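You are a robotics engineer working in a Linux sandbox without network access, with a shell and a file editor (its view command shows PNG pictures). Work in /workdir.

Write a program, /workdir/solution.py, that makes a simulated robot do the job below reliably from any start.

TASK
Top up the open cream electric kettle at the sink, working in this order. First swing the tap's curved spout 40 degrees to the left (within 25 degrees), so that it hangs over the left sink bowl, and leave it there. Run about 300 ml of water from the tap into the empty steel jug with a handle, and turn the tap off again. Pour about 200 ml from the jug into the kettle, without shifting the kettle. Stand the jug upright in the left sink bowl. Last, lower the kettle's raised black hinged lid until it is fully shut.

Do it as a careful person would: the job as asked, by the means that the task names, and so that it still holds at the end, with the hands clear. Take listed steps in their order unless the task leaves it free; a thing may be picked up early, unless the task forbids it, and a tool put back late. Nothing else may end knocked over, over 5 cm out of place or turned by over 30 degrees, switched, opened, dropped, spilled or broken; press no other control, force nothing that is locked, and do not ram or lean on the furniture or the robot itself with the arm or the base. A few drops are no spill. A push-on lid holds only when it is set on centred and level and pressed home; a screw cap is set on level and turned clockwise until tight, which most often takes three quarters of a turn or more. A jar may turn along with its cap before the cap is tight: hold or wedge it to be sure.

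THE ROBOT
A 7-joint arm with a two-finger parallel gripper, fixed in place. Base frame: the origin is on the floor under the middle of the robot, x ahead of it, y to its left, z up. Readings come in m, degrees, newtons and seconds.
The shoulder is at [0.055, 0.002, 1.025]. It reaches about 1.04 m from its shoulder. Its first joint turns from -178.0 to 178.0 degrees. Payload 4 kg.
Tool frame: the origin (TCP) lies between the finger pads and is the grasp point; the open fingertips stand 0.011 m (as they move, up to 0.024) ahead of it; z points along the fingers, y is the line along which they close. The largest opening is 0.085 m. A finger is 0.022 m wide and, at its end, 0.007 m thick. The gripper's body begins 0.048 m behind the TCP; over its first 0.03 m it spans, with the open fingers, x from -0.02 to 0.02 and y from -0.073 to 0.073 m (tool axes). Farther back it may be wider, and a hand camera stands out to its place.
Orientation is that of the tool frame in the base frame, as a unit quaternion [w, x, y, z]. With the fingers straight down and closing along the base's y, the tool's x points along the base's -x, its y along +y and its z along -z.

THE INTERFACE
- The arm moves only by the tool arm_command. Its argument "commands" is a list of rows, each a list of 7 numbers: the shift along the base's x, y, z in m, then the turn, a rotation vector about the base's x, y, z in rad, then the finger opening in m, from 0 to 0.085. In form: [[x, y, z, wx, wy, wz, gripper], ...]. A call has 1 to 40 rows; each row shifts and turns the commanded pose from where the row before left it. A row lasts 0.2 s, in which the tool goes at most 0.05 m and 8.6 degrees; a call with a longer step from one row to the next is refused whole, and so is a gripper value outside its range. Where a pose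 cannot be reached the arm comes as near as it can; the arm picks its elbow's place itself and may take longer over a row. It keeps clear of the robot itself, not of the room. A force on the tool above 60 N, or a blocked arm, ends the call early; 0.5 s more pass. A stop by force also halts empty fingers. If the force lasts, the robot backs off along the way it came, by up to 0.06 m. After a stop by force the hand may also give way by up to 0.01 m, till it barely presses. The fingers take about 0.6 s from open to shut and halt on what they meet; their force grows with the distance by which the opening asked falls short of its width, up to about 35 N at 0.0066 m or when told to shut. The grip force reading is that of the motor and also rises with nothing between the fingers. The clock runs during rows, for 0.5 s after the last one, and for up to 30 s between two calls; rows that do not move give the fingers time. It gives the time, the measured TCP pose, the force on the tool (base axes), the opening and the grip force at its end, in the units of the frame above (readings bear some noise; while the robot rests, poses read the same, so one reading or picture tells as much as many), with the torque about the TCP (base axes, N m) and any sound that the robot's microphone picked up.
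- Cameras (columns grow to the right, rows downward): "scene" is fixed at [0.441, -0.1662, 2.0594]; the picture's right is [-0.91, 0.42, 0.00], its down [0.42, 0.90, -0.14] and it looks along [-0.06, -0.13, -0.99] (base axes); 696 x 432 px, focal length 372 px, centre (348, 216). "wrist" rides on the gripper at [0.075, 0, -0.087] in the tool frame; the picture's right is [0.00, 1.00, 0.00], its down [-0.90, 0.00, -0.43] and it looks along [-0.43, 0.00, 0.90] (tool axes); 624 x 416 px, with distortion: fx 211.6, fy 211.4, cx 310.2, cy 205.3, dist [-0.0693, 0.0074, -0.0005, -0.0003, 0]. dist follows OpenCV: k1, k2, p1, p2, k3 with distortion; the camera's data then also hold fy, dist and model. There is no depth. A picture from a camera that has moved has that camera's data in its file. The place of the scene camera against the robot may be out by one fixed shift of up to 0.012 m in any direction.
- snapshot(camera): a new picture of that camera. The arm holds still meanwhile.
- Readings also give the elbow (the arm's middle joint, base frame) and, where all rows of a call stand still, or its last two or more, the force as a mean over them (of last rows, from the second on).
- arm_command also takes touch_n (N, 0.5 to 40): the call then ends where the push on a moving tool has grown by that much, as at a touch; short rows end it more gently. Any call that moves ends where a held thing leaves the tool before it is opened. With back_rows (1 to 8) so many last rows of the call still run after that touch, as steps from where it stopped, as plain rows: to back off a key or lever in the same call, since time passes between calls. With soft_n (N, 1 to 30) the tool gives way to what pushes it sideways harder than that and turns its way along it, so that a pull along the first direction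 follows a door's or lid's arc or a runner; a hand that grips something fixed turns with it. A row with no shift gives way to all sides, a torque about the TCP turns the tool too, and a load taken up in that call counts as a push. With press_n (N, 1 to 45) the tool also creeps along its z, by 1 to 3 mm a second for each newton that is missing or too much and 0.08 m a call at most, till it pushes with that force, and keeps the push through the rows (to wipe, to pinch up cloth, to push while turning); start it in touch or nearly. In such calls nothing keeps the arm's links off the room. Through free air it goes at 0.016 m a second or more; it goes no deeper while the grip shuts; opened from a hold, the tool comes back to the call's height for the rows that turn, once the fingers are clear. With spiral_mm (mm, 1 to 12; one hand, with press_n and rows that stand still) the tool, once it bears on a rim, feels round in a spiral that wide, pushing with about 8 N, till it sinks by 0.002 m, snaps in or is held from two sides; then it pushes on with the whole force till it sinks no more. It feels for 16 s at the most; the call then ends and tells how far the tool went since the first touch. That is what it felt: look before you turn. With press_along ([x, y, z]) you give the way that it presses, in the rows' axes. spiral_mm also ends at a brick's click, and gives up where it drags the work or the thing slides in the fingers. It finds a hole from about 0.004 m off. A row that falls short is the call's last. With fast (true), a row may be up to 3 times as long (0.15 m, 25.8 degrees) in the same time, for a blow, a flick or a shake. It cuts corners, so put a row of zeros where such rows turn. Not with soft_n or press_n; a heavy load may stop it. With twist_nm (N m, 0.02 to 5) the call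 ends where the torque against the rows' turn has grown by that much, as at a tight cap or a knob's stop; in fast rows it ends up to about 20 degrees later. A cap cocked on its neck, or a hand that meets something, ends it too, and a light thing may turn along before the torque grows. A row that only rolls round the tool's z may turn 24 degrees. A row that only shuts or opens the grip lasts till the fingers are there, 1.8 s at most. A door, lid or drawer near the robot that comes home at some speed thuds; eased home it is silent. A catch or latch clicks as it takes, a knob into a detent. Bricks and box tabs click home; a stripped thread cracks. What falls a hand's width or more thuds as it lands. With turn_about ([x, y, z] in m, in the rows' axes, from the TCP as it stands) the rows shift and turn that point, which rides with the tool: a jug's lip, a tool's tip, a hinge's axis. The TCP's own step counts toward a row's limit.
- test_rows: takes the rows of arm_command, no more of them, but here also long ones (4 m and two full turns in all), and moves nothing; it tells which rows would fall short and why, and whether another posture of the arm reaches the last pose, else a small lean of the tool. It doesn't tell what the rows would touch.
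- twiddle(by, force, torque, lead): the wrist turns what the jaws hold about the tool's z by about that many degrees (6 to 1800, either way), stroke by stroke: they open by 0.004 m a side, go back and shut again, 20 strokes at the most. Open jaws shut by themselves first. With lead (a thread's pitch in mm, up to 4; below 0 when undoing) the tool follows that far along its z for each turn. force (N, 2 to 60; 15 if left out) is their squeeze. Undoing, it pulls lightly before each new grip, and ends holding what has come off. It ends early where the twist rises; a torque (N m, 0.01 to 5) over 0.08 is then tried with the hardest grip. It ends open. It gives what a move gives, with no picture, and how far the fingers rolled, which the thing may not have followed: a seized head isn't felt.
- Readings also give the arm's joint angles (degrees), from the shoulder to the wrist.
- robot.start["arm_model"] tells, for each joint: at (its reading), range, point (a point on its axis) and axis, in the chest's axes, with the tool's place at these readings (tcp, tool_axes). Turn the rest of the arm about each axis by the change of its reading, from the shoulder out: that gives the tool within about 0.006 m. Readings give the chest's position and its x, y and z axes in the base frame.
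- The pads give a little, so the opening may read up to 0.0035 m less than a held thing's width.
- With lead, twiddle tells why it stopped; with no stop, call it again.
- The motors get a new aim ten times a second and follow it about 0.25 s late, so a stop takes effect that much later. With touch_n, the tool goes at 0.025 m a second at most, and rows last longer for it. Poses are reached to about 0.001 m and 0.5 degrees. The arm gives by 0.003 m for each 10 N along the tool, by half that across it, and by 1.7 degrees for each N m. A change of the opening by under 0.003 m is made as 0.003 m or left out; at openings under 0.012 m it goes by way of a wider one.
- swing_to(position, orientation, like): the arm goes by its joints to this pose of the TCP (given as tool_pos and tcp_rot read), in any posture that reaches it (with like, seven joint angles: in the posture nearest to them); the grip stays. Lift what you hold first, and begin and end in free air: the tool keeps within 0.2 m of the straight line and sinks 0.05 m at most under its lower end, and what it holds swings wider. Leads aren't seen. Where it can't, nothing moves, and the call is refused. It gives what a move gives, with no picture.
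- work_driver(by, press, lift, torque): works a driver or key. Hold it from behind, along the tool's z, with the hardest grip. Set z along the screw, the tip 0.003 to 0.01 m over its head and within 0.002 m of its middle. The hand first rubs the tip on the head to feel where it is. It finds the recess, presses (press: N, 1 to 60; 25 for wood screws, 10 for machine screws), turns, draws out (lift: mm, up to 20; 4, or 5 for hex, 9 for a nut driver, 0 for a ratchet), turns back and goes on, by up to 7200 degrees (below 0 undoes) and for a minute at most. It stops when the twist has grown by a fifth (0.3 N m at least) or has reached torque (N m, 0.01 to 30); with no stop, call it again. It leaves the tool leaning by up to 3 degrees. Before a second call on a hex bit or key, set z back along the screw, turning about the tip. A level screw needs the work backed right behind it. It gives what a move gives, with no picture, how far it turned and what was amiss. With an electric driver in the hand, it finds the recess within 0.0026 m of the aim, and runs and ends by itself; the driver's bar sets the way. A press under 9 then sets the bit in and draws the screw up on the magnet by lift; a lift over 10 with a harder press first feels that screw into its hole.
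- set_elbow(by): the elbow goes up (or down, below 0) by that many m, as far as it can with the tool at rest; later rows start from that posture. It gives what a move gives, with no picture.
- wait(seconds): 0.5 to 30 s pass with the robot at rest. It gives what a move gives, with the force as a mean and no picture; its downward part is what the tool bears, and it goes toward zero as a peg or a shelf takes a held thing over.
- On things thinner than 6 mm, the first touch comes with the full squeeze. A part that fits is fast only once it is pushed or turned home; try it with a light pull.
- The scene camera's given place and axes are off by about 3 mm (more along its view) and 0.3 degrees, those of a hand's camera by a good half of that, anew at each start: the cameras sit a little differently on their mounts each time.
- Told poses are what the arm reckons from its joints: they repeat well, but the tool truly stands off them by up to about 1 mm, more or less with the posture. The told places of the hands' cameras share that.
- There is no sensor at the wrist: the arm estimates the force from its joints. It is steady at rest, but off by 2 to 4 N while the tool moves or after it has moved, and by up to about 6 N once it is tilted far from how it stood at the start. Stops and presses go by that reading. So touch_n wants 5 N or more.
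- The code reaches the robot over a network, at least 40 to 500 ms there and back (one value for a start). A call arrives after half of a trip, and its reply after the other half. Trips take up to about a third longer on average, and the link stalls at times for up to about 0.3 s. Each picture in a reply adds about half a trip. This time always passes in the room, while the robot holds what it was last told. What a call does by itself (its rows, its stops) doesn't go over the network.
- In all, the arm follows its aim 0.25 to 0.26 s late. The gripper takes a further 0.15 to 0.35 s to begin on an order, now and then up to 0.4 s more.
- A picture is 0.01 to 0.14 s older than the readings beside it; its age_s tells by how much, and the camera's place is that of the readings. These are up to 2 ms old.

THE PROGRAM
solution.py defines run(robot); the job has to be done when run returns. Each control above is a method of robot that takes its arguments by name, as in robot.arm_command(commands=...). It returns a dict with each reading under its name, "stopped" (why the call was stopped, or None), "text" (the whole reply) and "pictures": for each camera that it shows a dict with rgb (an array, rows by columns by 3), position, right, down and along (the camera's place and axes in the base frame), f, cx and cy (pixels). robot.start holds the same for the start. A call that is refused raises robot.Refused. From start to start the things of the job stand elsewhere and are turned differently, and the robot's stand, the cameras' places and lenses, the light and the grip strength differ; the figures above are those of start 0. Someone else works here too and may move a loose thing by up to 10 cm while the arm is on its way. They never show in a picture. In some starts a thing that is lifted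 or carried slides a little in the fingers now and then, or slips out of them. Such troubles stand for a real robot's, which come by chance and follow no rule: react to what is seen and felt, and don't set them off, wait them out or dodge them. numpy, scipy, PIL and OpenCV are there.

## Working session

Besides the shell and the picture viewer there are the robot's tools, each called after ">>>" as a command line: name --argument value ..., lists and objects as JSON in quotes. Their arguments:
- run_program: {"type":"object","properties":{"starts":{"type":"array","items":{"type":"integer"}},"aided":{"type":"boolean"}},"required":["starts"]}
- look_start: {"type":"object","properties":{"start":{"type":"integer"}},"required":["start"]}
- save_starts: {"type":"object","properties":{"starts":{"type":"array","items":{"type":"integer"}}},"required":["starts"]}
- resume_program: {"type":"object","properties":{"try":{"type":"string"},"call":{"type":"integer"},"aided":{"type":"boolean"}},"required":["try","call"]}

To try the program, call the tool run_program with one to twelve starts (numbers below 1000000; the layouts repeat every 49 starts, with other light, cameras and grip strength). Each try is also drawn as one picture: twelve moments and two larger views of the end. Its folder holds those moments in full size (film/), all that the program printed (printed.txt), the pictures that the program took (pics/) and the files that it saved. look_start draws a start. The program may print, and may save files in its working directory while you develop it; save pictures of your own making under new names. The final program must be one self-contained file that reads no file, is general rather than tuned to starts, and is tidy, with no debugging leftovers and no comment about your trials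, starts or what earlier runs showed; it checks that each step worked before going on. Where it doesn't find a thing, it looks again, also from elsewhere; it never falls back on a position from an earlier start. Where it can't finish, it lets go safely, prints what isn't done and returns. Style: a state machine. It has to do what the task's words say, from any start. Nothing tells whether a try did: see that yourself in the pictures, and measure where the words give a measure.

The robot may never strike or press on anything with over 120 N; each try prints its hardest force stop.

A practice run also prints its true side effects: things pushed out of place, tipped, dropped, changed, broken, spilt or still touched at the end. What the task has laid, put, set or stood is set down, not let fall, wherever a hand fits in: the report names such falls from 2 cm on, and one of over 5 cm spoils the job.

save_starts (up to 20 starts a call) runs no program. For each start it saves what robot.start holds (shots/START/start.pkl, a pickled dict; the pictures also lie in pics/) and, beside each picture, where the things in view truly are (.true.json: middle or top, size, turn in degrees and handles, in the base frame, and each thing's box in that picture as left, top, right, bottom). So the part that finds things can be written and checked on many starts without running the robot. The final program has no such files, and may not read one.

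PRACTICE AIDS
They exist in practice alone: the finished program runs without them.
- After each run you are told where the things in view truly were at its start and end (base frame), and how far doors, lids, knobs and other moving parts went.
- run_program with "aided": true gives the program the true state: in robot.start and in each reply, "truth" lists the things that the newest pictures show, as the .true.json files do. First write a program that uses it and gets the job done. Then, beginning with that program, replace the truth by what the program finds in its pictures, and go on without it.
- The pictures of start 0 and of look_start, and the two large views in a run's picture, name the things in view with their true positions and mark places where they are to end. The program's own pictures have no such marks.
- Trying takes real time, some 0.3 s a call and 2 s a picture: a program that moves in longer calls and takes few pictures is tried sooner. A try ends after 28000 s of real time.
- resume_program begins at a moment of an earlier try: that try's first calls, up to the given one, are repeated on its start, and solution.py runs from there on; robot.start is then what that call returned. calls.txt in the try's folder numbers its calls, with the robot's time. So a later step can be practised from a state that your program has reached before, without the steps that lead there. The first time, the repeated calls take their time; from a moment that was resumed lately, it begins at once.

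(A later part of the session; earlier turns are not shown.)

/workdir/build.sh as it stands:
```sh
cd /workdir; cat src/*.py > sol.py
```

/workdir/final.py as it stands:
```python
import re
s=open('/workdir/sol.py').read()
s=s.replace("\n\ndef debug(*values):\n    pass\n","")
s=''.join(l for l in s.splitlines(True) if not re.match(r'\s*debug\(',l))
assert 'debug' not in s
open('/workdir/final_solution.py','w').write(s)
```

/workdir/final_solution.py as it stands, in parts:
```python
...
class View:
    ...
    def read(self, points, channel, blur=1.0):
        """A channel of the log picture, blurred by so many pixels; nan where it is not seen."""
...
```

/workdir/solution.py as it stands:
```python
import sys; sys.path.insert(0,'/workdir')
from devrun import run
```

```bash
cd /workdir && cat src/c_plan.py
```

```text
# ---------------------------------------------------------------- the arm and the room

IN_THE_OPEN, OPEN_Z = 0.04, 1.05  # the clearance and the height from which the hand may swing


def hand_balls(gap):
    """Balls (x, y, z, radius) that cover the fingers, and the rest of the hand."""
    half = gap / 2
    fingers = [(0, side * y, z, radius) for side in (-1, 1) for y, z, radius in [
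        (half + 0.003, 0.012, 0.012), (half + 0.005, -0.008, 0.013),
        (half + 0.015, -0.032, 0.018), (0.4 * half + 0.036, -0.055, 0.019),
        (0.047, -0.080, 0.021)]] + [(0, 0, -0.075, 0.027)]
    rest = [(0, 0, z, 0.042) for z in (-0.115, -0.15, -0.185, -0.22, -0.26)] + [
        (0.083, 0, -0.103, 0.024), (0.05, 0, -0.12, 0.018),
        (0.058, 0.027, -0.16, 0.03), (0.058, -0.027, -0.16, 0.03)]
    return np.array(fingers), np.array(rest)


def jug_balls(jug):
    """Balls (x, y, z, radius) that cover the jug."""
    return np.column_stack([carry(jug, vec(0.0, 0.0, [0.0, -0.05, -0.095])), [0.062, 0.06, 0.058]])


JUG_HANDLE = np.array([[0.070, 0, -0.012], [0.084, 0, -0.022], [0.090, 0, -0.05], [0.090, 0, -0.08]])
JUG_POINTS = np.vstack([ring(0.055, z, 14) for z in (0, -0.033, -0.066, -0.097)] + [JUG_HANDLE])


class Kinematics:
    """The arm's joints; all methods take any number of postures at once."""

    def __init__(self, start):
        model = start["arm_model"]
        chest = shift(start["chest position"])
        chest[:3, :3] = np.transpose(start["chest axes"])
        self.at = np.radians(model["at"])
        self.low, self.high = np.radians(model["range"]).T
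        self.points = carry(chest, np.array(model["point"]))
        axes = np.array(model["axis"]) @ chest[:3, :3].T
        self.axes = axes / norm(axes)[:, None]
        tool = shift(model["tcp"])
        tool[:3, :3] = Rotation.from_matrix(np.transpose(model["tool_axes"])).as_matrix()
        self.tool = chest @ tool
        self.shoulder = self.points[1]
        self.upper_arm = norm(self.points[3] - self.points[1])
        self.forearm = norm(self.points[5] - self.points[3])
        self.hand = norm(place(self.tool) - self.points[5])

    def forward(self, q):
        """The tool's pose, and a point and the direction of each joint's axis."""
        moves = shift(self.points) @ turn(self.axes, q - self.at) @ shift(-self.points)
        chain = np.stack(list(itertools.accumulate(np.moveaxis(moves, -3, 0), np.matmul)), -3)
        points = (chain[..., :3, :3] @ self.points[..., None])[..., 0] + place(chain)
        axes = (chain[..., :3, :3] @ self.axes[..., None])[..., 0]
        return chain[..., -1, :, :] @ self.tool, points, axes

    def approach(self, q, goal, rounds=3):
        """The posture that the arm's least joint motion leads to, and the error left."""
        for _ in range(rounds):
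            tool, points, axes = self.forward(q)
            step, rotvec = difference(tool, goal)
            error = np.concatenate([step, 0.3 * rotvec], -1)
            rates = np.concatenate(
                [np.cross(axes, place(tool)[..., None, :] - points), 0.3 * axes], -1)
            normal = np.swapaxes(rates, -1, -2) @ rates + 1e-4 * np.eye(6)
            q = q + np.clip((rates @ np.linalg.solve(normal, error[..., None]))[..., 0], -0.4, 0.4)
        return q, norm(error)

    def wrist_reach(self, goal):
        return place(backed(goal, self.hand)) - self.shoulder

    def elbow_up(self, goal, flip):
        """The posture with the elbow on top and the wrist bent one way or the other."""
        reach = self.wrist_reach(goal)
        a, b = self.upper_arm, self.forearm
        span = np.clip(norm(reach), a - b + 1e-3, a + b - 1e-3)
        q = np.zeros(reach.shape[:-1] + (7,))
        q[..., 0] = bearing(reach)
        q[..., 1] = (np.arccos(reach[..., 2] / norm(reach))
                     - np.arccos((a * a + span ** 2 - b * b) / (2 * a * span)))
        q[..., 3] = np.arccos((span ** 2 - a * a - b * b) / (2 * a * b))
        bend = inverse(self.forward(q)[0]) @ goal
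        sign = np.where(flip, -1.0, 1.0)
        q[..., 4] = -np.arctan2(-sign * bend[..., 1, 2], -sign * bend[..., 0, 2])
        q[..., 5] = sign * tilt_of(bend)
        q[..., 6] = -np.arctan2(-sign * bend[..., 2, 1], sign * bend[..., 2, 0])
        return self.approach(q, goal, 6)[0]

    def slack(self, q):
        """How far the joints are from their limits, and the elbow from being all but straight."""
        return np.minimum(np.minimum(q - self.low, self.high - q).min(-1), np.abs(q[..., 3]) - 8 * DEG)

    def link_balls(self, q):
        """The tool's pose, and balls that cover the arm up to the wrist."""
        tool, points, _ = self.forward(q)
        shoulder, elbow, wrist = (points[..., [joint], :] for joint in (1, 3, 5))
        centres = np.concatenate([
            shoulder + np.linspace(0.3, 1, 5)[:, None] * (elbow - shoulder),
            elbow + np.linspace(0.2, 1, 5)[:, None] * (wrist - elbow)], -2)
        return tool, centres, np.array([0.06] * 4 + [0.068] + [0.055] * 4 + [0.06])


def rod(a, b, radius):
    a, b = np.array(a, float), np.array(b, float)

    def distance(p):
        share = np.clip((p - a) @ (b - a) / ((b - a) @ (b - a)), 0, 1)
        return norm(p - a - share[:, None] * (b - a)) - radius
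    return np.minimum(a, b) - radius, np.maximum(a, b) + radius, distance


def block(low, high, rounding=0.0):
    """A box whose upright edges are rounded; with full rounding, a drum."""
    low, high = np.array(low, float), np.array(high, float)

    def distance(p):
        beyond = np.abs(p - (low + high) / 2) - (high - low) / 2
        flat = beyond[:, :2] + rounding
        side = norm(np.maximum(flat, 0)) + np.minimum(flat.max(-1), 0) - rounding
        both = np.stack([side, beyond[:, 2]], -1)
        return norm(np.maximum(both, 0)) + np.minimum(both.max(-1), 0)
    return low, high, distance


def drum(top, radius, height):
    return block(top - [radius, radius, height], top + [radius, radius, 0], radius)


def counter():
    low, high, solid = block([-0.555, -0.5, 0], [0.15, 0.93, DECK_Z + 0.012])

    def distance(p):
        inside = np.maximum(bowl_depth(p, LEFT_BOWL), bowl_depth(p, RIGHT_BOWL)) - 0.012
        hollow = np.minimum(np.hypot(inside, np.maximum(p[:, 2] - high[2], 0)),
                            p[:, 2] - BOWL_Z)
        return np.where(inside > 0, hollow, solid(p))
    return low, high, distance


class Room:
    """What is known of the room. The poses are in the base frame."""

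    def __init__(self):
        self.sink = None
        self.swing = 0.0
        self.lever = 0.0
        self.jug = None
        self.kettle = None
        self.lid = LID_OPEN

    def spout_line(self):
        arch = place(spout_frame(self.swing, np.linspace(0, np.pi, 9)))
        return np.vstack([arch[0] - 0.11 * Z, arch, [0.0, 0.0, 1.0]])

    def obstacles(self):
        """Name: (frame, shapes in that frame)."""
        line = self.spout_line()
        lever = carry(lever_frame(self.lever), np.array([[0, 0, 0], [0.09, 0, 0]]))
        things = {
            "mast": (np.eye(4), [rod([-0.05, 0.17, 0.75], [-0.05, 0.17, 1.6], 0.03),
                                 rod([-0.05, 0.17, 1.6], [-0.05, 0.17, 1.7], 0.1),
                                 rod([0.06, 0, 0.75], [0.06, 0, 0.93], 0.05)]),
            "furniture": (self.sink, [
                counter(), block([0.13, -0.6, 0], [0.5, 1.5, 2.5]),
                block([-1.5, -1.2, 0], [0.5, -0.75, 2.5])]),
            "rack": (self.sink, [
                block([-0.40, 0.34, 0.89], [0.06, 0.92, 0.953]),
                block([-0.11, 0.57, 0.9], [0.06, 0.85, 1.04], 0.07),
                block([-0.08, 0.29, 0.9], [0.13, 0.65, 1.19], 0.06),
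                block([0.0, 0.2, 1.1], [0.13, 0.55, 1.29])]),
            "tap": (self.sink, [
                rod([0, 0, 0.89], [0, 0, 0.99], 0.025), rod(line[0], line[0] + 0.02 * Z, 0.026),
                block([0.025, -0.195, 0.89], [0.085, -0.092, 1.147], 0.02)]),
            "spout": (self.sink, [rod(a, b, 0.014) for a, b in zip(line, line[1:])]),
            "lever": (self.sink, [rod(*lever, 0.006), rod(lever[0], [0, 0, 0.959], 0.022)])}
        if self.jug is not None:
            things["jug"] = (self.jug, [drum(np.zeros(3), JUG_R + 0.002, JUG_HEIGHT),
                                        rod(JUG_HANDLE[0], JUG_HANDLE[3], 0.016)])
        if self.kettle is not None:
            things["kettle"] = (self.kettle, [
                drum(0.002 * Z, 0.06, 0.1), drum(-0.05 * Z, 0.07, 0.15),
                rod([-0.04, 0, -0.01], [-0.068, 0, -0.01], 0.013),
                rod([0.07, 0, -0.01], [0.125, 0, -0.03], 0.022),
                rod([0.125, 0, -0.03], [0.12, 0, -0.16], 0.022)])
            things["lid"] = (self.kettle @ lid_frame(self.lid), [
                block([-0.004, -0.06, -0.008], [LID_LENGTH + 0.002, 0.06, 0.012], 0.03),
                rod([0.075, 0, 0.01], [0.075, 0, 0.024], 0.014)])
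        return things

    def clearance(self, centres, radii, ignored=()):
        """The least gap between balls (..., m) and the room, counted up to 0.05 m."""
        points = centres.reshape(-1, 3)
        least = np.full(len(points), 0.12)
        for name, (frame, shapes) in self.obstacles().items():
            if name in ignored:
                continue
            local = carry(inverse(frame), points)
            low = np.min([shape[0] for shape in shapes], 0) - 0.12
            high = np.max([shape[1] for shape in shapes], 0) + 0.12
            near = np.flatnonzero(((local > low) & (local < high)).all(-1))
            local = local[near]
            least[near] = np.min([least[near]] + [shape[2](local) for shape in shapes], 0)
        return np.minimum((least.reshape(centres.shape[:-1]) - radii).min(-1), 0.05)

    def hand_clearance(self, tool, gap, grip=None, touching=()):
        """grip is the held jug's pose in the tool frame; the fingers may meet what is named."""
        fingers, rest = hand_balls(gap)
        gone = () if grip is None else ("jug",)
        least = np.minimum(
            self.clearance(carry(tool, fingers[:, :3]), fingers[:, 3], gone + touching),
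            self.clearance(carry(tool, rest[:, :3]), rest[:, 3], gone))
        if grip is not None:
            least = np.minimum(least, self.clearance(carry(tool @ grip, JUG_POINTS), 0.004, gone))
        return least


class Rehearsal:
    """Many ways of doing a step, played through at once; those that fail drop out."""

    def __init__(self, arm, cost, entry=None, start=None):
        """They begin in fresh postures at the entry poses, or else at a start (posture and pose),
        or else as the arm stands."""
        self.kinematics, self.room = arm.kinematics, arm.room
        self.count = len(cost)
        if entry is None:
            posture, pose = start or (arm.joints, arm.aim)
            self.ways = np.arange(self.count)
            self.q, self.tool = np.broadcast_to(posture, (self.count, 7)), self.own(pose)
        else:
            self.ways = np.tile(np.arange(self.count), 2)
            self.tool = self.own(entry)
            self.q = self.kinematics.elbow_up(self.tool, np.repeat([False, True], self.count))
        self.first = self.q
        self.cost = cost[self.ways]
        if entry is not None:
            self.cost = (self.cost + 0.1 * norm(self.q - arm.joints)
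                         - arm.variety * arm.random.gumbel(size=len(self.ways)))
            self.keep(self.kinematics.slack(self.q) > 4 * DEG)

    def own(self, poses):
        return np.broadcast_to(poses, (self.count, 4, 4))[self.ways]

    def keep(self, good):
        self.ways, self.q, self.first, self.tool, self.cost = (
            values[good] for values in (self.ways, self.q, self.first, self.tool, self.cost))

    def follow(self, route, gap, grip=None, touching=(), margin=0.008):
        """Play straight moves through the route's poses."""
        for goal in route:
            if not len(self.ways):
                break
            goal = self.own(goal)
            step, rotvec = difference(self.tool, goal)
            count = int(max(norm(step).max() / 0.03, norm(rotvec).max() / (8 * DEG))) + 1
            postures, errors = [self.q], []
            for pose in blend(self.tool, goal, np.arange(1, count + 1) / count):
                q, error = self.kinematics.approach(postures[-1], pose)
                postures.append(q)
                errors.append(error)
            travel = np.abs(np.diff(postures, axis=0)).max(-1)
            postures = np.array(postures[1:])
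            tool, centres, radii = self.kinematics.link_balls(postures)
            held = None if grip is None else self.own(grip)
            clear = np.minimum(
                self.room.clearance(centres, radii, () if grip is None else ("jug",)),
                self.room.hand_clearance(tool, gap, held, touching)).min(0)
            slack = self.kinematics.slack(postures).min(0)
            self.q, self.tool = postures[-1], goal
            self.cost = (self.cost + 0.15 * travel.sum(0) + (np.maximum(0.03 - clear, 0) / 0.02) ** 2
                         + (np.maximum(15 * DEG - slack, 0) / (12 * DEG)) ** 2)
            self.keep((np.max(errors, 0) < 0.002) & (clear > margin) & (slack > 3 * DEG)
                      & (travel.max(0) < 0.45))
        return self

    def best(self, purpose):
        """The number of the best way, and the posture that it begins in."""
        if not len(self.ways):
            raise NoWay(purpose)
        winner = np.argmin(self.cost)
        return self.ways[winner], self.first[winner]


class Arm:
    """Moves the robot and keeps its latest readings."""

    def __init__(self, robot, room):
        self.robot, self.room = robot, room
        self.kinematics = Kinematics(robot.start)
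        self.reading = robot.start
        self.aim = self.tool
        self.gap = WIDE
        self.grip = None  # the held jug's pose in the tool frame
        self.sounds = ""
        self.random = np.random.default_rng(0)
        self.variety = 0.0  # how readily a way other than the best one is chosen

    @property
    def joints(self):
        return np.radians(self.reading["joint angles"])

    @property
    def tool(self):
        pose = shift(self.reading["tool_pos"])
        pose[:3, :3] = Rotation.from_quat(np.roll(self.reading["tcp_rot"], -1)).as_matrix()
        return pose

    @property
    def width(self):
        return self.reading["finger_gap"]

    @property
    def pinching(self):
        return self.gap == SHUT and 0.002 < self.width < 0.017

    @property
    def jug(self):
        """The held jug's pose."""
        return self.aim @ self.grip

    @property
    def holding_jug(self):
        return self.grip is not None and self.pinching

    def balls(self):
        """Balls (x, y, z, radius) that cover the arm and the hand as they stand."""
        _, centres, radii = self.kinematics.link_balls(self.joints)
        hand = np.vstack(hand_balls(self.width))
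        return np.column_stack([np.vstack([centres, carry(self.tool, hand[:, :3])]),
                                np.concatenate([radii, hand[:, 3]])])

    def run_rows(self, poses, **options):
        """One row to each pose. Tells whether the rows were stopped early."""
        for first in range(0, len(poses), 40):
            part = np.array([self.aim, *poses[first:first + 40]])
            rows = np.column_stack([*difference(part[:-1], part[1:]),
                                    np.full(len(part) - 1, self.gap)])
            self.reading = self.robot.arm_command(commands=rows.tolist(), **options)
            self.aim = part[-1]
            self.sounds += str(self.reading.get("heard", ""))
            if self.reading["stopped"] or norm(place(self.tool) - place(self.aim)) > 0.012:
                self.aim = self.tool
                return True
        return False

    def rows_through(self, route, speed, spin_rate):
        """Rows along straight lines through the route, easing in and out."""
        corners = np.array([self.aim, *route])
        step, rotvec = difference(corners[:-1], corners[1:])
        lengths = np.maximum(norm(step) / speed, norm(rotvec) / spin_rate) / 0.2 + 1e-6
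        marks = np.concatenate([[0], np.cumsum(lengths)])
        count = int(marks[-1]) + 3
        pace = np.minimum(np.minimum(np.arange(count), np.arange(count)[::-1]) + 1, 3)
        poses = []
        for mark in np.cumsum(pace) / pace.sum() * marks[-1]:
            leg = min(np.searchsorted(marks, mark) - 1, len(lengths) - 1)
            share = (mark - marks[leg]) / lengths[leg]
            poses.append(blend(corners[leg], corners[leg + 1], [share])[0])
        return poses

    def move(self, *route, speed=0.2, spin_rate=35 * DEG):
        if route and self.run_rows(self.rows_through(route, speed, spin_rate)):
            raise Setback(f"a move fell short ({self.reading['stopped']})")

    def feel(self, *route, force, speed=0.025):
        """Move slowly until something is touched. Tells whether it was."""
        return self.run_rows(self.rows_through(route, speed, 20 * DEG), touch_n=force)

    def set_gap(self, gap):
        if gap != self.gap:
            self.gap = gap
            self.run_rows([self.aim] * 3)

    def pause(self, seconds):
        self.reading = self.robot.wait(seconds=seconds)

    def posture_clearance(self, postures):
        tool, centres, radii = self.kinematics.link_balls(postures)
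        clear = np.minimum(self.room.clearance(centres, radii),
                           self.room.hand_clearance(tool, self.gap))
        folded = norm(place(tool) - self.kinematics.shoulder) < 0.25
        return np.where(folded, -1.0, clear)

    def joint_line_is_clear(self, a, b):
        """Only next to its ends may a line be as tight as they are."""
        steps = np.arange(int(np.abs(b - a).max() / (2 * DEG)) + 2)
        clear = self.posture_clearance(np.linspace(a, b, len(steps)))
        need = np.minimum(clear[0] + 0.0015 * steps, clear[-1] + 0.0015 * steps[::-1]) - 0.003
        return bool((clear >= np.minimum(need, 0.03)).all())

    def free_postures(self, a, b, scatter, count=4000):
        """Postures in the open around the line from a to b, the nearest first."""
        shares, spread, rise = self.random.uniform(0, 1, (3, count, 1))
        shares = shares + spread * self.random.normal(0, 0.4, (count, 7))
        lift = np.array([0, -0.6, 0, -0.6, 0, 0, 0])
        stops = (a + shares * (b - a)
                 + scatter * spread * (rise * lift + self.random.normal(0, 0.25, (count, 7))))
        free = (self.kinematics.slack(stops) > 5 * DEG) & (self.posture_clearance(stops) > IN_THE_OPEN)
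        return stops[free][np.argsort((norm(stops - a) + norm(stops - b))[free])]

    def joint_route(self, goal, detour):
        """Corners of a clear path in joint space, by way of one or two free postures if need be.

        A detour passes over that share of the free postures that lie nearest to the straight line.
        """
        start, clear = self.joints, self.joint_line_is_clear
        if not detour and clear(start, goal):
            return [goal]
        firsts, lasts = [], []
        for scatter in (1.0, 2.0):
            stops = self.free_postures(start, goal, scatter)
            for stop in stops[int(detour * len(stops))::8]:
                reached, leads_on = clear(start, stop), clear(stop, goal)
                if reached and leads_on:
                    return [stop, goal]
                firsts += [stop] * reached
                lasts += [stop] * leads_on
            pairs = sorted(itertools.product(firsts, lasts), key=lambda pair: norm(pair[0] - pair[1]))
            for first, last in pairs[:100]:
                if clear(first, last):
                    return [first, last, goal]
        raise NoWay("get across")

    def swing_pieces(self, a, b):
        """Cut a line in joint space into pieces along which the tool goes nearly straight."""
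        track = place(self.kinematics.forward(np.linspace(a, b, 11))[0])
        bulge = norm(track - np.linspace(track[0], track[-1], 11)).max()
        sag = min(track[0, 2], track[-1, 2]) - track[:, 2].min()
        if bulge < 0.1 and sag < 0.025:
            return [b]
        return self.swing_pieces(a, (a + b) / 2) + self.swing_pieces((a + b) / 2, b)

    def swing(self, posture, pose, detour):
        corners = [self.joints] + self.joint_route(posture, detour)
        stops = [q for a, b in zip(corners, corners[1:]) for q in self.swing_pieces(a, b)]
        goals = [self.kinematics.forward(q)[0] for q in stops[:-1]] + [pose]
        for q, goal in zip(stops, goals):
            quaternion = np.roll(Rotation.from_matrix(goal[:3, :3]).as_quat(), 1)
            self.reading = self.robot.swing_to(position=place(goal).tolist(),
                                               orientation=quaternion.tolist(),
                                               like=np.degrees(q).tolist())
            self.aim = goal
            if self.reading["stopped"] or norm(place(self.tool) - place(goal)) > 0.01:
                self.aim = self.tool
                raise Setback(f"a swing fell short ({self.reading['stopped']})")

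    def way_out(self, posture, pose, count=300):
        """A route of the empty hand from a pose into the open, and the posture that it ends in."""
        if self.posture_clearance(posture) > IN_THE_OPEN and place(pose)[2] > OPEN_Z:
            return [pose], posture
        first, second = self.random.normal(0, 0.06, (2, count, 3))
        second = first + second
        second[:, 2] = np.maximum(OPEN_Z - place(pose)[2], 0) + np.abs(second[:, 2])
        route = [shift(first) @ pose, shift(second) @ pose]
        trial = Rehearsal(self, 3 * (norm(first) + norm(second - first)), start=(posture, pose))
        margin = min(self.posture_clearance(posture) - 0.002, 0.01)
        trial.follow(route, self.gap, margin=margin)
        trial.keep(self.posture_clearance(trial.q) > IN_THE_OPEN)
        trial.first = trial.q
        way, outside = trial.follow([route[0], pose], self.gap, margin=margin).best("the open")
        return [pose] + [corner[way] for corner in route], outside

    def climb_out(self):
        """Take the hand into the open, if that can be done by straight moves."""
        with contextlib.suppress(NoWay):
            self.move(*self.way_out(self.joints, self.aim)[0][1:])

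    def cross(self, posture, pose, detour):
        """Climb out into the open, swing across and go in again; each as far as it is needed."""
        if detour or not self.joint_line_is_clear(self.joints, posture):
            self.climb_out()
        route = [pose]
        if detour or not self.joint_line_is_clear(self.joints, posture):
            route, posture = self.way_out(posture, pose)
        self.swing(posture, route.pop(), detour)
        Rehearsal(self, np.zeros(1)).follow(route[::-1], self.gap, margin=0.004).best("go in")
        self.move(*route[::-1])

    def transfer(self, posture, pose, gap):
        """Take the empty hand to a pose in the given posture, with its fingers so far apart."""
        if any(self.room.hand_clearance(self.aim, between) < 0.006
               for between in np.linspace(self.gap, gap, 4) if between != self.gap):
            self.climb_out()
        self.set_gap(gap)
        for detour in (0.0, 0.0, 0.2):
            with contextlib.suppress(NoWay, self.robot.Refused):
                return self.cross(posture, pose, detour)
        return self.cross(posture, pose, 0.5)
```

```bash
cd /workdir && cat src/d_ways.py
```

```text
# ---------------------------------------------------------------- ways of doing the steps

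CARRY_Z = 1.11  # the jug's rim, when its foot clears the rack and the lid even if it slides
STANDING_Z = BOWL_Z + JUG_HEIGHT  # its rim, when it stands in a bowl
GATE = np.array([-0.30, 0.18])  # where the jug passes in and out of the left bowl
JUG_SPOTS = [(-0.25, 0.21), (-0.24, 0.17), (-0.22, 0.21), (-0.22, 0.25), (-0.19, 0.21),
             (-0.20, 0.18), (-0.175, 0.17)]  # for the jug at the end, the best first
PINCH_R, PINCH_DEPTH = 0.053, 0.021
LEANS_FULL, LEANS_EMPTY = (8, 15, 17, 20), (15, 18, 22, 26, 30, 36, 44)
OVER_RIM, TRIAL_LIFT = 0.07, 0.03
LEVER_FORTH = [share * LEVER_OPEN for share in (0.25, 0.5, 0.75, 1.0)]  # row by row
LEVER_BACK = [share * LEVER_OPEN for share in (0.75, 0.5, 0.25, 0.0, -0.19, -0.19)]
LEAST_DOSE = 1.4  # the seconds' worth of water that run when the one follows on the other


def outward(arm, point):
    return bearing(point - arm.kinematics.shoulder)


def plan_view(arm, target, azimuth, distance, slant, high):
    """A pose from which the hand's camera sees a target, so high above its picture's middle."""
    aside, flatter, farther = combinations(np.arange(-60, 61, 15) * DEG,
                                           np.array([0, -8, 8, 16]) * DEG, [0, -0.2, 0.3])
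    azimuth, angle = azimuth + aside, slant + flatter
    back = np.cos(angle)[:, None] * Z - np.sin(angle)[:, None] * heading(azimuth)
    eye = target + distance * (1 + farther[:, None]) * back
    poses = leaning(eye, azimuth, angle + CAMERA_PITCH - high) @ shift(-CAMERA_PLACE)
    trial = Rehearsal(arm, 1.5 * np.abs(aside) + 8 * np.abs(flatter) + 6 * np.abs(farther), poses)
    way, posture = trial.follow([poses], WIDE, margin=0.012).best("a place to look from")
    return posture, poses[way]


def plan_swing(arm):
    """The posture to begin in, and the hand's poses along the spout's swing."""
    room = arm.room
    arc, pitch = combinations(np.array([15, 30, 45, 60]) * DEG, np.array([-15, 0, 15]) * DEG)
    before = room.swing
    swings = np.linspace(before, SPOUT_SWING, 9)
    grips = [backed(room.sink @ spout_frame(swing, arc) @ turn(Y, pitch), 0.003) for swing in swings]
    trial = Rehearsal(arm, np.abs(pitch) + np.abs(arc - 30 * DEG), backed(grips[0], 0.08))
    for room.swing, grip in zip([*swings, swings[-1]], [*grips, backed(grips[-1], 0.08)]):
        trial.follow([grip], 0.06, touching=("spout",))
    room.swing = before
    way, posture = trial.best("swing the spout")
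    return posture, [grip[way] for grip in grips]


def lever_grip(room, pitch, opening):
    return backed(room.sink @ lever_frame(opening) @ shift(0.075 * X) @ turn(Y, -pitch), 0.008)


def plan_lever(arm):
    """The posture to begin in, and the hand's pitch against the lever's axis."""
    pitch = np.array([15, 25, 35, 45, 55]) * DEG
    first, opened, shut = (lever_grip(arm.room, pitch, opening)
                           for opening in (arm.room.lever, LEVER_OPEN, 0.0))
    trial = Rehearsal(arm, 2 * np.abs(pitch - 30 * DEG), backed(first, 0.09))
    trial.follow([first], 0.03, touching=("lever",), margin=0.002)
    trial.follow([opened, shut], 0.01, touching=("lever",), margin=0.002)
    way, posture = trial.best("the tap's lever")
    return posture, pitch[way]


def pinch(jug, azimuth, side, lean):
    """The hand with a finger on each face of the jug's wall, to its left or right."""
    spot = np.asarray(side)[..., None] * PINCH_R * heading(azimuth + np.pi / 2) - PINCH_DEPTH * Z
    return leaning(place(jug) + spot, azimuth, lean)


def pinch_choices(arm, leans):
    """Azimuth, side, lean and cost of the pinches that keep off the jug's handle.

    The more the fingers lean, the less of the curved wall they bear on, and the worse they hold.
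    """
    jug = arm.room.jug
    aside, side, lean = combinations(np.arange(-84, 85, 12) * DEG, [-1, 1], np.array(leans) * DEG)
    azimuth = outward(arm, place(jug)) + aside
    from_handle = np.abs(wrap(azimuth + side * np.pi / 2 - yaw_of(jug)))
    cost = 0.3 * (np.abs(aside) + from_handle + arm.random.random(len(lean))) + (lean / (10 * DEG)) ** 2
    return [values[from_handle > 55 * DEG] for values in (azimuth, side, lean, cost)]


def rehearse_pinch(arm, cost, pinches):
    trial = Rehearsal(arm, cost, raised(pinches, OVER_RIM))
    return trial.follow([pinches], ASTRIDE, touching=("jug",))


def upright(room, spot, z, yaw):
    """The jug's pose over a spot in the sink's frame; its yaw is in the base frame."""
    spot = np.asarray(spot)
    return shift(place(room.sink @ shift(vec(spot[..., 0], spot[..., 1], z)))) @ turn(Z, yaw)


def way_down(room, jug, spot, yaw):
    """The jug's poses from where it hangs to just over a spot on the left bowl's floor."""
    landing = [upright(room, spot, STANDING_Z + height, yaw) for height in (0.04, 0.015)]
    if np.min(place(jug)[..., 2]) < DECK_Z:
        return landing
    return way_up(room, yaw)[::-1] + landing


def lifted(room, jug):
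    """The jug upright, just off a bowl's floor, or else over the rack and away from the things on it."""
    x, y, z = place(inverse(room.sink) @ jug)
    if z < DECK_Z:
        return upright(room, [x, y], STANDING_Z + 0.04, yaw_of(jug))
    return upright(room, [min(x, -0.25), min(y, 0.66)], CARRY_Z, yaw_of(jug))


def plan_fetch(arm, spot):
    """The posture to begin in, and a pinch with which the jug can be stood on the spot."""
    room = arm.room
    azimuth, side, lean, cost = (np.repeat(values, 5) for values in pinch_choices(arm, LEANS_EMPTY))
    aside = np.resize(np.array([-30, -15, 0, 15, 30]) * DEG, len(cost))
    yaw = yaw_of(room.jug) + yaw_of(room.sink) + aside - azimuth
    pinches = pinch(room.jug, azimuth, side, lean)
    grip = inverse(pinches) @ room.jug
    start = lifted(room, room.jug)
    trial = rehearse_pinch(arm, cost + 0.3 * np.abs(aside), pinches)
    trial.follow([start @ inverse(grip)], SHUT, touching=("jug",))
    trial.follow([jug @ inverse(grip) for jug in way_down(room, start, spot, yaw)], SHUT, grip)
    way, posture = trial.best("fetch the jug")
    return posture, pinches[way]


def plan_set_down(arm, spots):
    """The hand's route for standing the held jug on one of the spots, best on the first."""
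    room, grip = arm.room, arm.grip
    choice, aside = combinations(range(len(spots)), np.arange(-100, 101, 5) * DEG)
    yaw = yaw_of(room.sink) + aside - bearing(inverse(grip)[:3, 0])
    jugs = way_down(room, arm.aim @ grip, np.array(spots)[choice.astype(int)], yaw)
    route = [jug @ inverse(grip) for jug in jugs]
    trial = Rehearsal(arm, 0.3 * choice + 0.3 * np.abs(aside))
    trial.follow(route[:1], SHUT, grip, margin=min(room.hand_clearance(arm.aim, SHUT, grip) - 0.001, 0.004))
    trial.follow(route[1:], SHUT, grip, margin=0.004)
    trial.follow([raised(route[-1], -0.015), raised(route[-1], 0.05)], ASTRIDE, touching=("jug",),
                 margin=0.002)
    way, _ = trial.best("set the jug down")
    return [pose[way] for pose in route]


class Pours:
    """Random ways to pour into the kettle, each with one of the grips given.

    A way's numbers are the lip's angle from the fingers, the azimuth of the pour, the lip's
    least height over the kettle, how steeply it comes down to that, its shift away from the
    lid, and how much higher the jug comes in.
    """

    FIRST_TILT, LAST_TILT = 40 * DEG, 78 * DEG
    LOW = np.array([70 * DEG, -2 * np.pi, 0.01, 0.04, 0.0, 0.0])
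    HIGH = np.array([290 * DEG, 2 * np.pi, 0.11, 0.11, 0.012, 0.06])
    SCATTER = np.array([15 * DEG, 15 * DEG, 0.02, 0.02, 0.004, 0.02])

    def __init__(self, arm, grips, cost, like=None, count=12000, kept=200):
        self.room = room = arm.room
        self.choice = arm.random.integers(len(grips), size=count)
        self.grip = grips[self.choice]
        self.numbers = arm.random.uniform(self.LOW, self.HIGH, (count, 6))
        if like is not None:
            scatter = arm.random.uniform(0, 1, (count // 4, 1)) * self.SCATTER
            self.numbers[::4] = np.clip(arm.random.normal(like, scatter), self.LOW, self.HIGH)
        self.cost = cost[self.choice] + self.numbers[:, 2:5] @ [60, 35, 60]
        self.keep(np.abs(wrap(self.around)) > 50 * DEG)
        self.keep(np.abs(wrap(self.numbers[:, 1] - yaw_of(room.kettle))) < 115 * DEG)
        for hand in (self.hand(self.FIRST_TILT), self.hand(self.LAST_TILT), self.hover()):
            span = norm(arm.kinematics.wrist_reach(hand))
            self.cost = self.cost + np.where(span < 0.725, (np.maximum(span - 0.67, 0) / 0.06) ** 2, np.inf)
        self.keep(np.isfinite(self.cost))
        for tilt in (self.LAST_TILT, self.FIRST_TILT, 60 * DEG):
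            clear = room.hand_clearance(self.hand(tilt), SHUT, self.grip)
            self.cost = self.cost + (np.maximum(0.02 - clear, 0) / 0.015) ** 2
            self.keep(clear > 0.008)
        self.keep(np.argsort(self.cost + arm.random.exponential(4, len(self.cost)))[:kept])

    def keep(self, which):
        for name in ("choice", "grip", "numbers", "cost"):
            setattr(self, name, getattr(self, name)[which])

    @property
    def around(self):
        """The lip's angle from the jug's handle."""
        return bearing(place(inverse(self.grip))) + self.numbers[..., 0]

    def hand(self, tilt, higher=0.0):
        """The lip comes down as the jug's belly rises off the kettle's rim."""
        _, azimuth, height, steepness, off_lid, _ = self.numbers.T
        over = shift(vec(-off_lid, 0.0, height + higher + steepness / np.tan(tilt)))
        lip = place(self.room.kettle @ over) - 0.014 * heading(azimuth)
        jug = shift(lip) @ turn(Z, azimuth) @ turn(Y, tilt) @ shift(-JUG_R * X) @ turn(Z, -self.around)
        return jug @ inverse(self.grip)

    def hover(self):
        return self.hand(32 * DEG, self.numbers[..., 5])

    def way_there(self, jug):
        """The hand's route from a jug that hangs over the left bowl to the hover."""
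        yaw = yaw_of(jug)
        halfway = yaw + wrap(self.numbers[..., 1] - self.around - yaw) / 2
        return [upright(self.room, [-0.34, -0.05], CARRY_Z, halfway) @ inverse(self.grip), self.hover()]

    def rehearse(self, trial, jug):
        tilts = [self.hand(tilt) for tilt in np.linspace(self.FIRST_TILT, self.LAST_TILT, 4)]
        return trial.follow(self.way_there(jug) + tilts, SHUT, self.grip, margin=0.006)


def pour_stroke(last):
    """The jug's tilts, row by row, for a pour that goes as far as the last tilt."""
    span = last - Pours.FIRST_TILT
    forth = np.linspace(Pours.FIRST_TILT, last, int(span / (2 * DEG)) + 2)
    back = np.linspace(last, Pours.FIRST_TILT, int(span / (5 * DEG)) + 2)
    return [*forth[1:], *[last] * 4, *back[1:]]


def way_up(room, yaw):
    """The jug's poses from the left bowl's floor to over its rim."""
    return [upright(room, GATE + [0.03, 0], 0.87, yaw), upright(room, GATE, CARRY_Z, yaw)]


def plan_take(arm):
    """The posture to begin in, a pinch with which the jug can be poured from and brought back,
    and the numbers of that pour."""
    room, jug = arm.room, arm.room.jug
    azimuth, side, lean, cost = pinch_choices(arm, LEANS_FULL)
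    pinches = pinch(jug, azimuth, side, lean)
    grips = inverse(pinches) @ jug
    jugs = [lifted(room, jug), upright(room, JUG_SPOTS[-2], STANDING_Z + 0.015, yaw_of(jug)),
            *way_up(room, yaw_of(jug))]
    lift = rehearse_pinch(arm, cost, pinches)
    lift.follow([pose @ inverse(grips) for pose in jugs], SHUT, grips, margin=0.006).best("the jug")
    like, best = None, None
    for _ in range(4):
        pours = Pours(arm, grips[lift.ways], lift.cost, like)
        start = lift.q[pours.choice], lift.tool[pours.choice]
        trial = pours.rehearse(Rehearsal(arm, pours.cost, start=start), jug)
        if len(trial.ways) and (best is None or trial.cost.min() < best[0]):
            way, _ = trial.best("pour into the kettle")
            like, best = pours.numbers[way], (trial.cost.min(), pours.choice[way])
    if best is None:
        raise NoWay("pour into the kettle")
    return lift.first[best[1]], pinches[lift.ways[best[1]]], like


def plan_pour(arm, like):
    """The best way to pour with the jug as it is held."""
    pours = Pours(arm, arm.grip[None], np.zeros(1), like)
    trial = pours.rehearse(Rehearsal(arm, pours.cost), arm.jug)
    way, _ = trial.best("pour into the kettle")
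    pours.keep(way)
    return pours


def plan_lookout(arm, pour, count=2000, kept=80):
    """A pose on the way to the pour from which the hand's camera sees the kettle past the jug."""
    room, jug = arm.room, arm.jug
    halfway = pour.way_there(jug)[0] @ arm.grip
    change = arm.random.uniform(-1, 1, (count, 3)) * [0.2, 0.2, 60 * DEG]
    change[0] = 0
    poses = shift(vec(*change[:, :2].T, 0.0)) @ halfway @ turn(Z, change[:, 2]) @ inverse(arm.grip)
    rays = carry(inverse(poses) @ room.kettle, ring(0.08, 0.0, 12)) - CAMERA_PLACE
    balls = np.vstack([hand_balls(0.008)[0], jug_balls(arm.grip)])
    toward = balls[:, :3] - CAMERA_PLACE
    hidden = rays @ toward.T > norm(rays)[..., None] * np.sqrt(norm(toward) ** 2 - balls[:, 3] ** 2)
    up, aside, ahead = np.moveaxis(carry(turn(Y, CAMERA_PITCH), rays), -1, 0)
    hidden = hidden.any(-1) | (np.abs(up) > 0.85 * ahead) | (np.abs(aside) > 1.2 * ahead)
    offset = norm((place(poses @ shift(CAMERA_PLACE)) - place(room.kettle))[:, :2])
    cost = 15 * hidden.mean(-1) + 10 * offset + norm(change * [5, 5, 1])
    tried = np.append(np.argsort(cost + arm.random.exponential(1, count))[:kept], 0)
    trial = Rehearsal(arm, cost[tried]).follow([poses[tried]], SHUT, arm.grip, margin=0.006)
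    way, _ = pour.rehearse(trial, jug).best("the kettle")
    debug('lookout hidden', hidden.mean(-1)[tried[way]], offset[tried[way]])
    return poses[tried[way]]


def plan_lid(arm, count=600):
    """The posture to begin in, and the route on which the shut fingertips stroke the lid down."""
    room, draw = arm.room, arm.random.uniform
    aside, lean = draw(-100, 100, count) * DEG, draw(0, 50, count) * DEG
    early, roll = draw(10, 45, count) * DEG, draw(-90, 90, count) * DEG
    around = draw(50, 90, count) * DEG * arm.random.choice([-1, 1], count)
    spot = shift(0.036 * heading(around) + [LID_MIDDLE + 0.003, 0, 0.02])
    azimuth = outward(arm, place(room.kettle)) + aside

    def fingertips_at(opening):
        tips = place(room.kettle @ lid_frame(opening) @ spot)
        return backed(leaning(tips, azimuth, lean), 0.012) @ turn(Z, roll)
    shares = np.linspace(1, 0, 11)
    route = [fingertips_at(share * (room.lid + early) + (1 - share) * 8 * DEG) for share in shares]
    entry = raised(route[0], 0.07)
    trial = Rehearsal(arm, 0.3 * np.abs(aside) + 2 * lean + early, entry).follow(route[:1], SHUT)
    before = room.lid
    for share, pose in zip(shares[1:], route[1:]):
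        room.lid = share * before
        trial.follow([pose], SHUT, touching=("lid",), margin=0.004)
    room.lid = before
    way, posture = trial.best("the kettle's lid")
    return posture, [entry[way]] + [pose[way] for pose in route]
```

```bash
cd /workdir && sh build.sh; python3 final.py; cp final_solution.py solution.py; python3 -m pyflakes solution.py 2>&1 | head; python3 - <<'E'
import ast,re
s=open('/workdir/solution.py').read()
t=ast.parse(s)
names=[n.name for n in ast.walk(t) if isinstance(n,(ast.FunctionDef,ast.ClassDef))]
for n in t.body:
    if isinstance(n,ast.Assign):
        for x in ast.walk(n.targets[0]):
            if isinstance(x,ast.Name): names.append(x.id)
print([n for n in names if len(re.findall(r'\b'+n+r'\b',s))<2])
print(max(len(l) for l in s.splitlines()), len(s.splitlines()))
print([l for l in s.splitlines() if 'open(' in l or 'print(' in l])
E
```

```text
python3.13: No module named pyflakes
['survey', 'swing_spout', 'find_jug', 'fetch_jug', 'run_water', 'gauge_jug', 'take_jug', 'carry_jug', 'shut_lid', 'check_lid', 'recover']
108 1865
['                print(f"Trying to {state.value}: {trouble}.")', '        print(f"Ran about {self.in_jug + self.poured:.0f} ml and poured about {self.poured:.0f} ml.")', '        print("Not done: " + "; ".join(left) + "." if left else "The job is done.")']
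```

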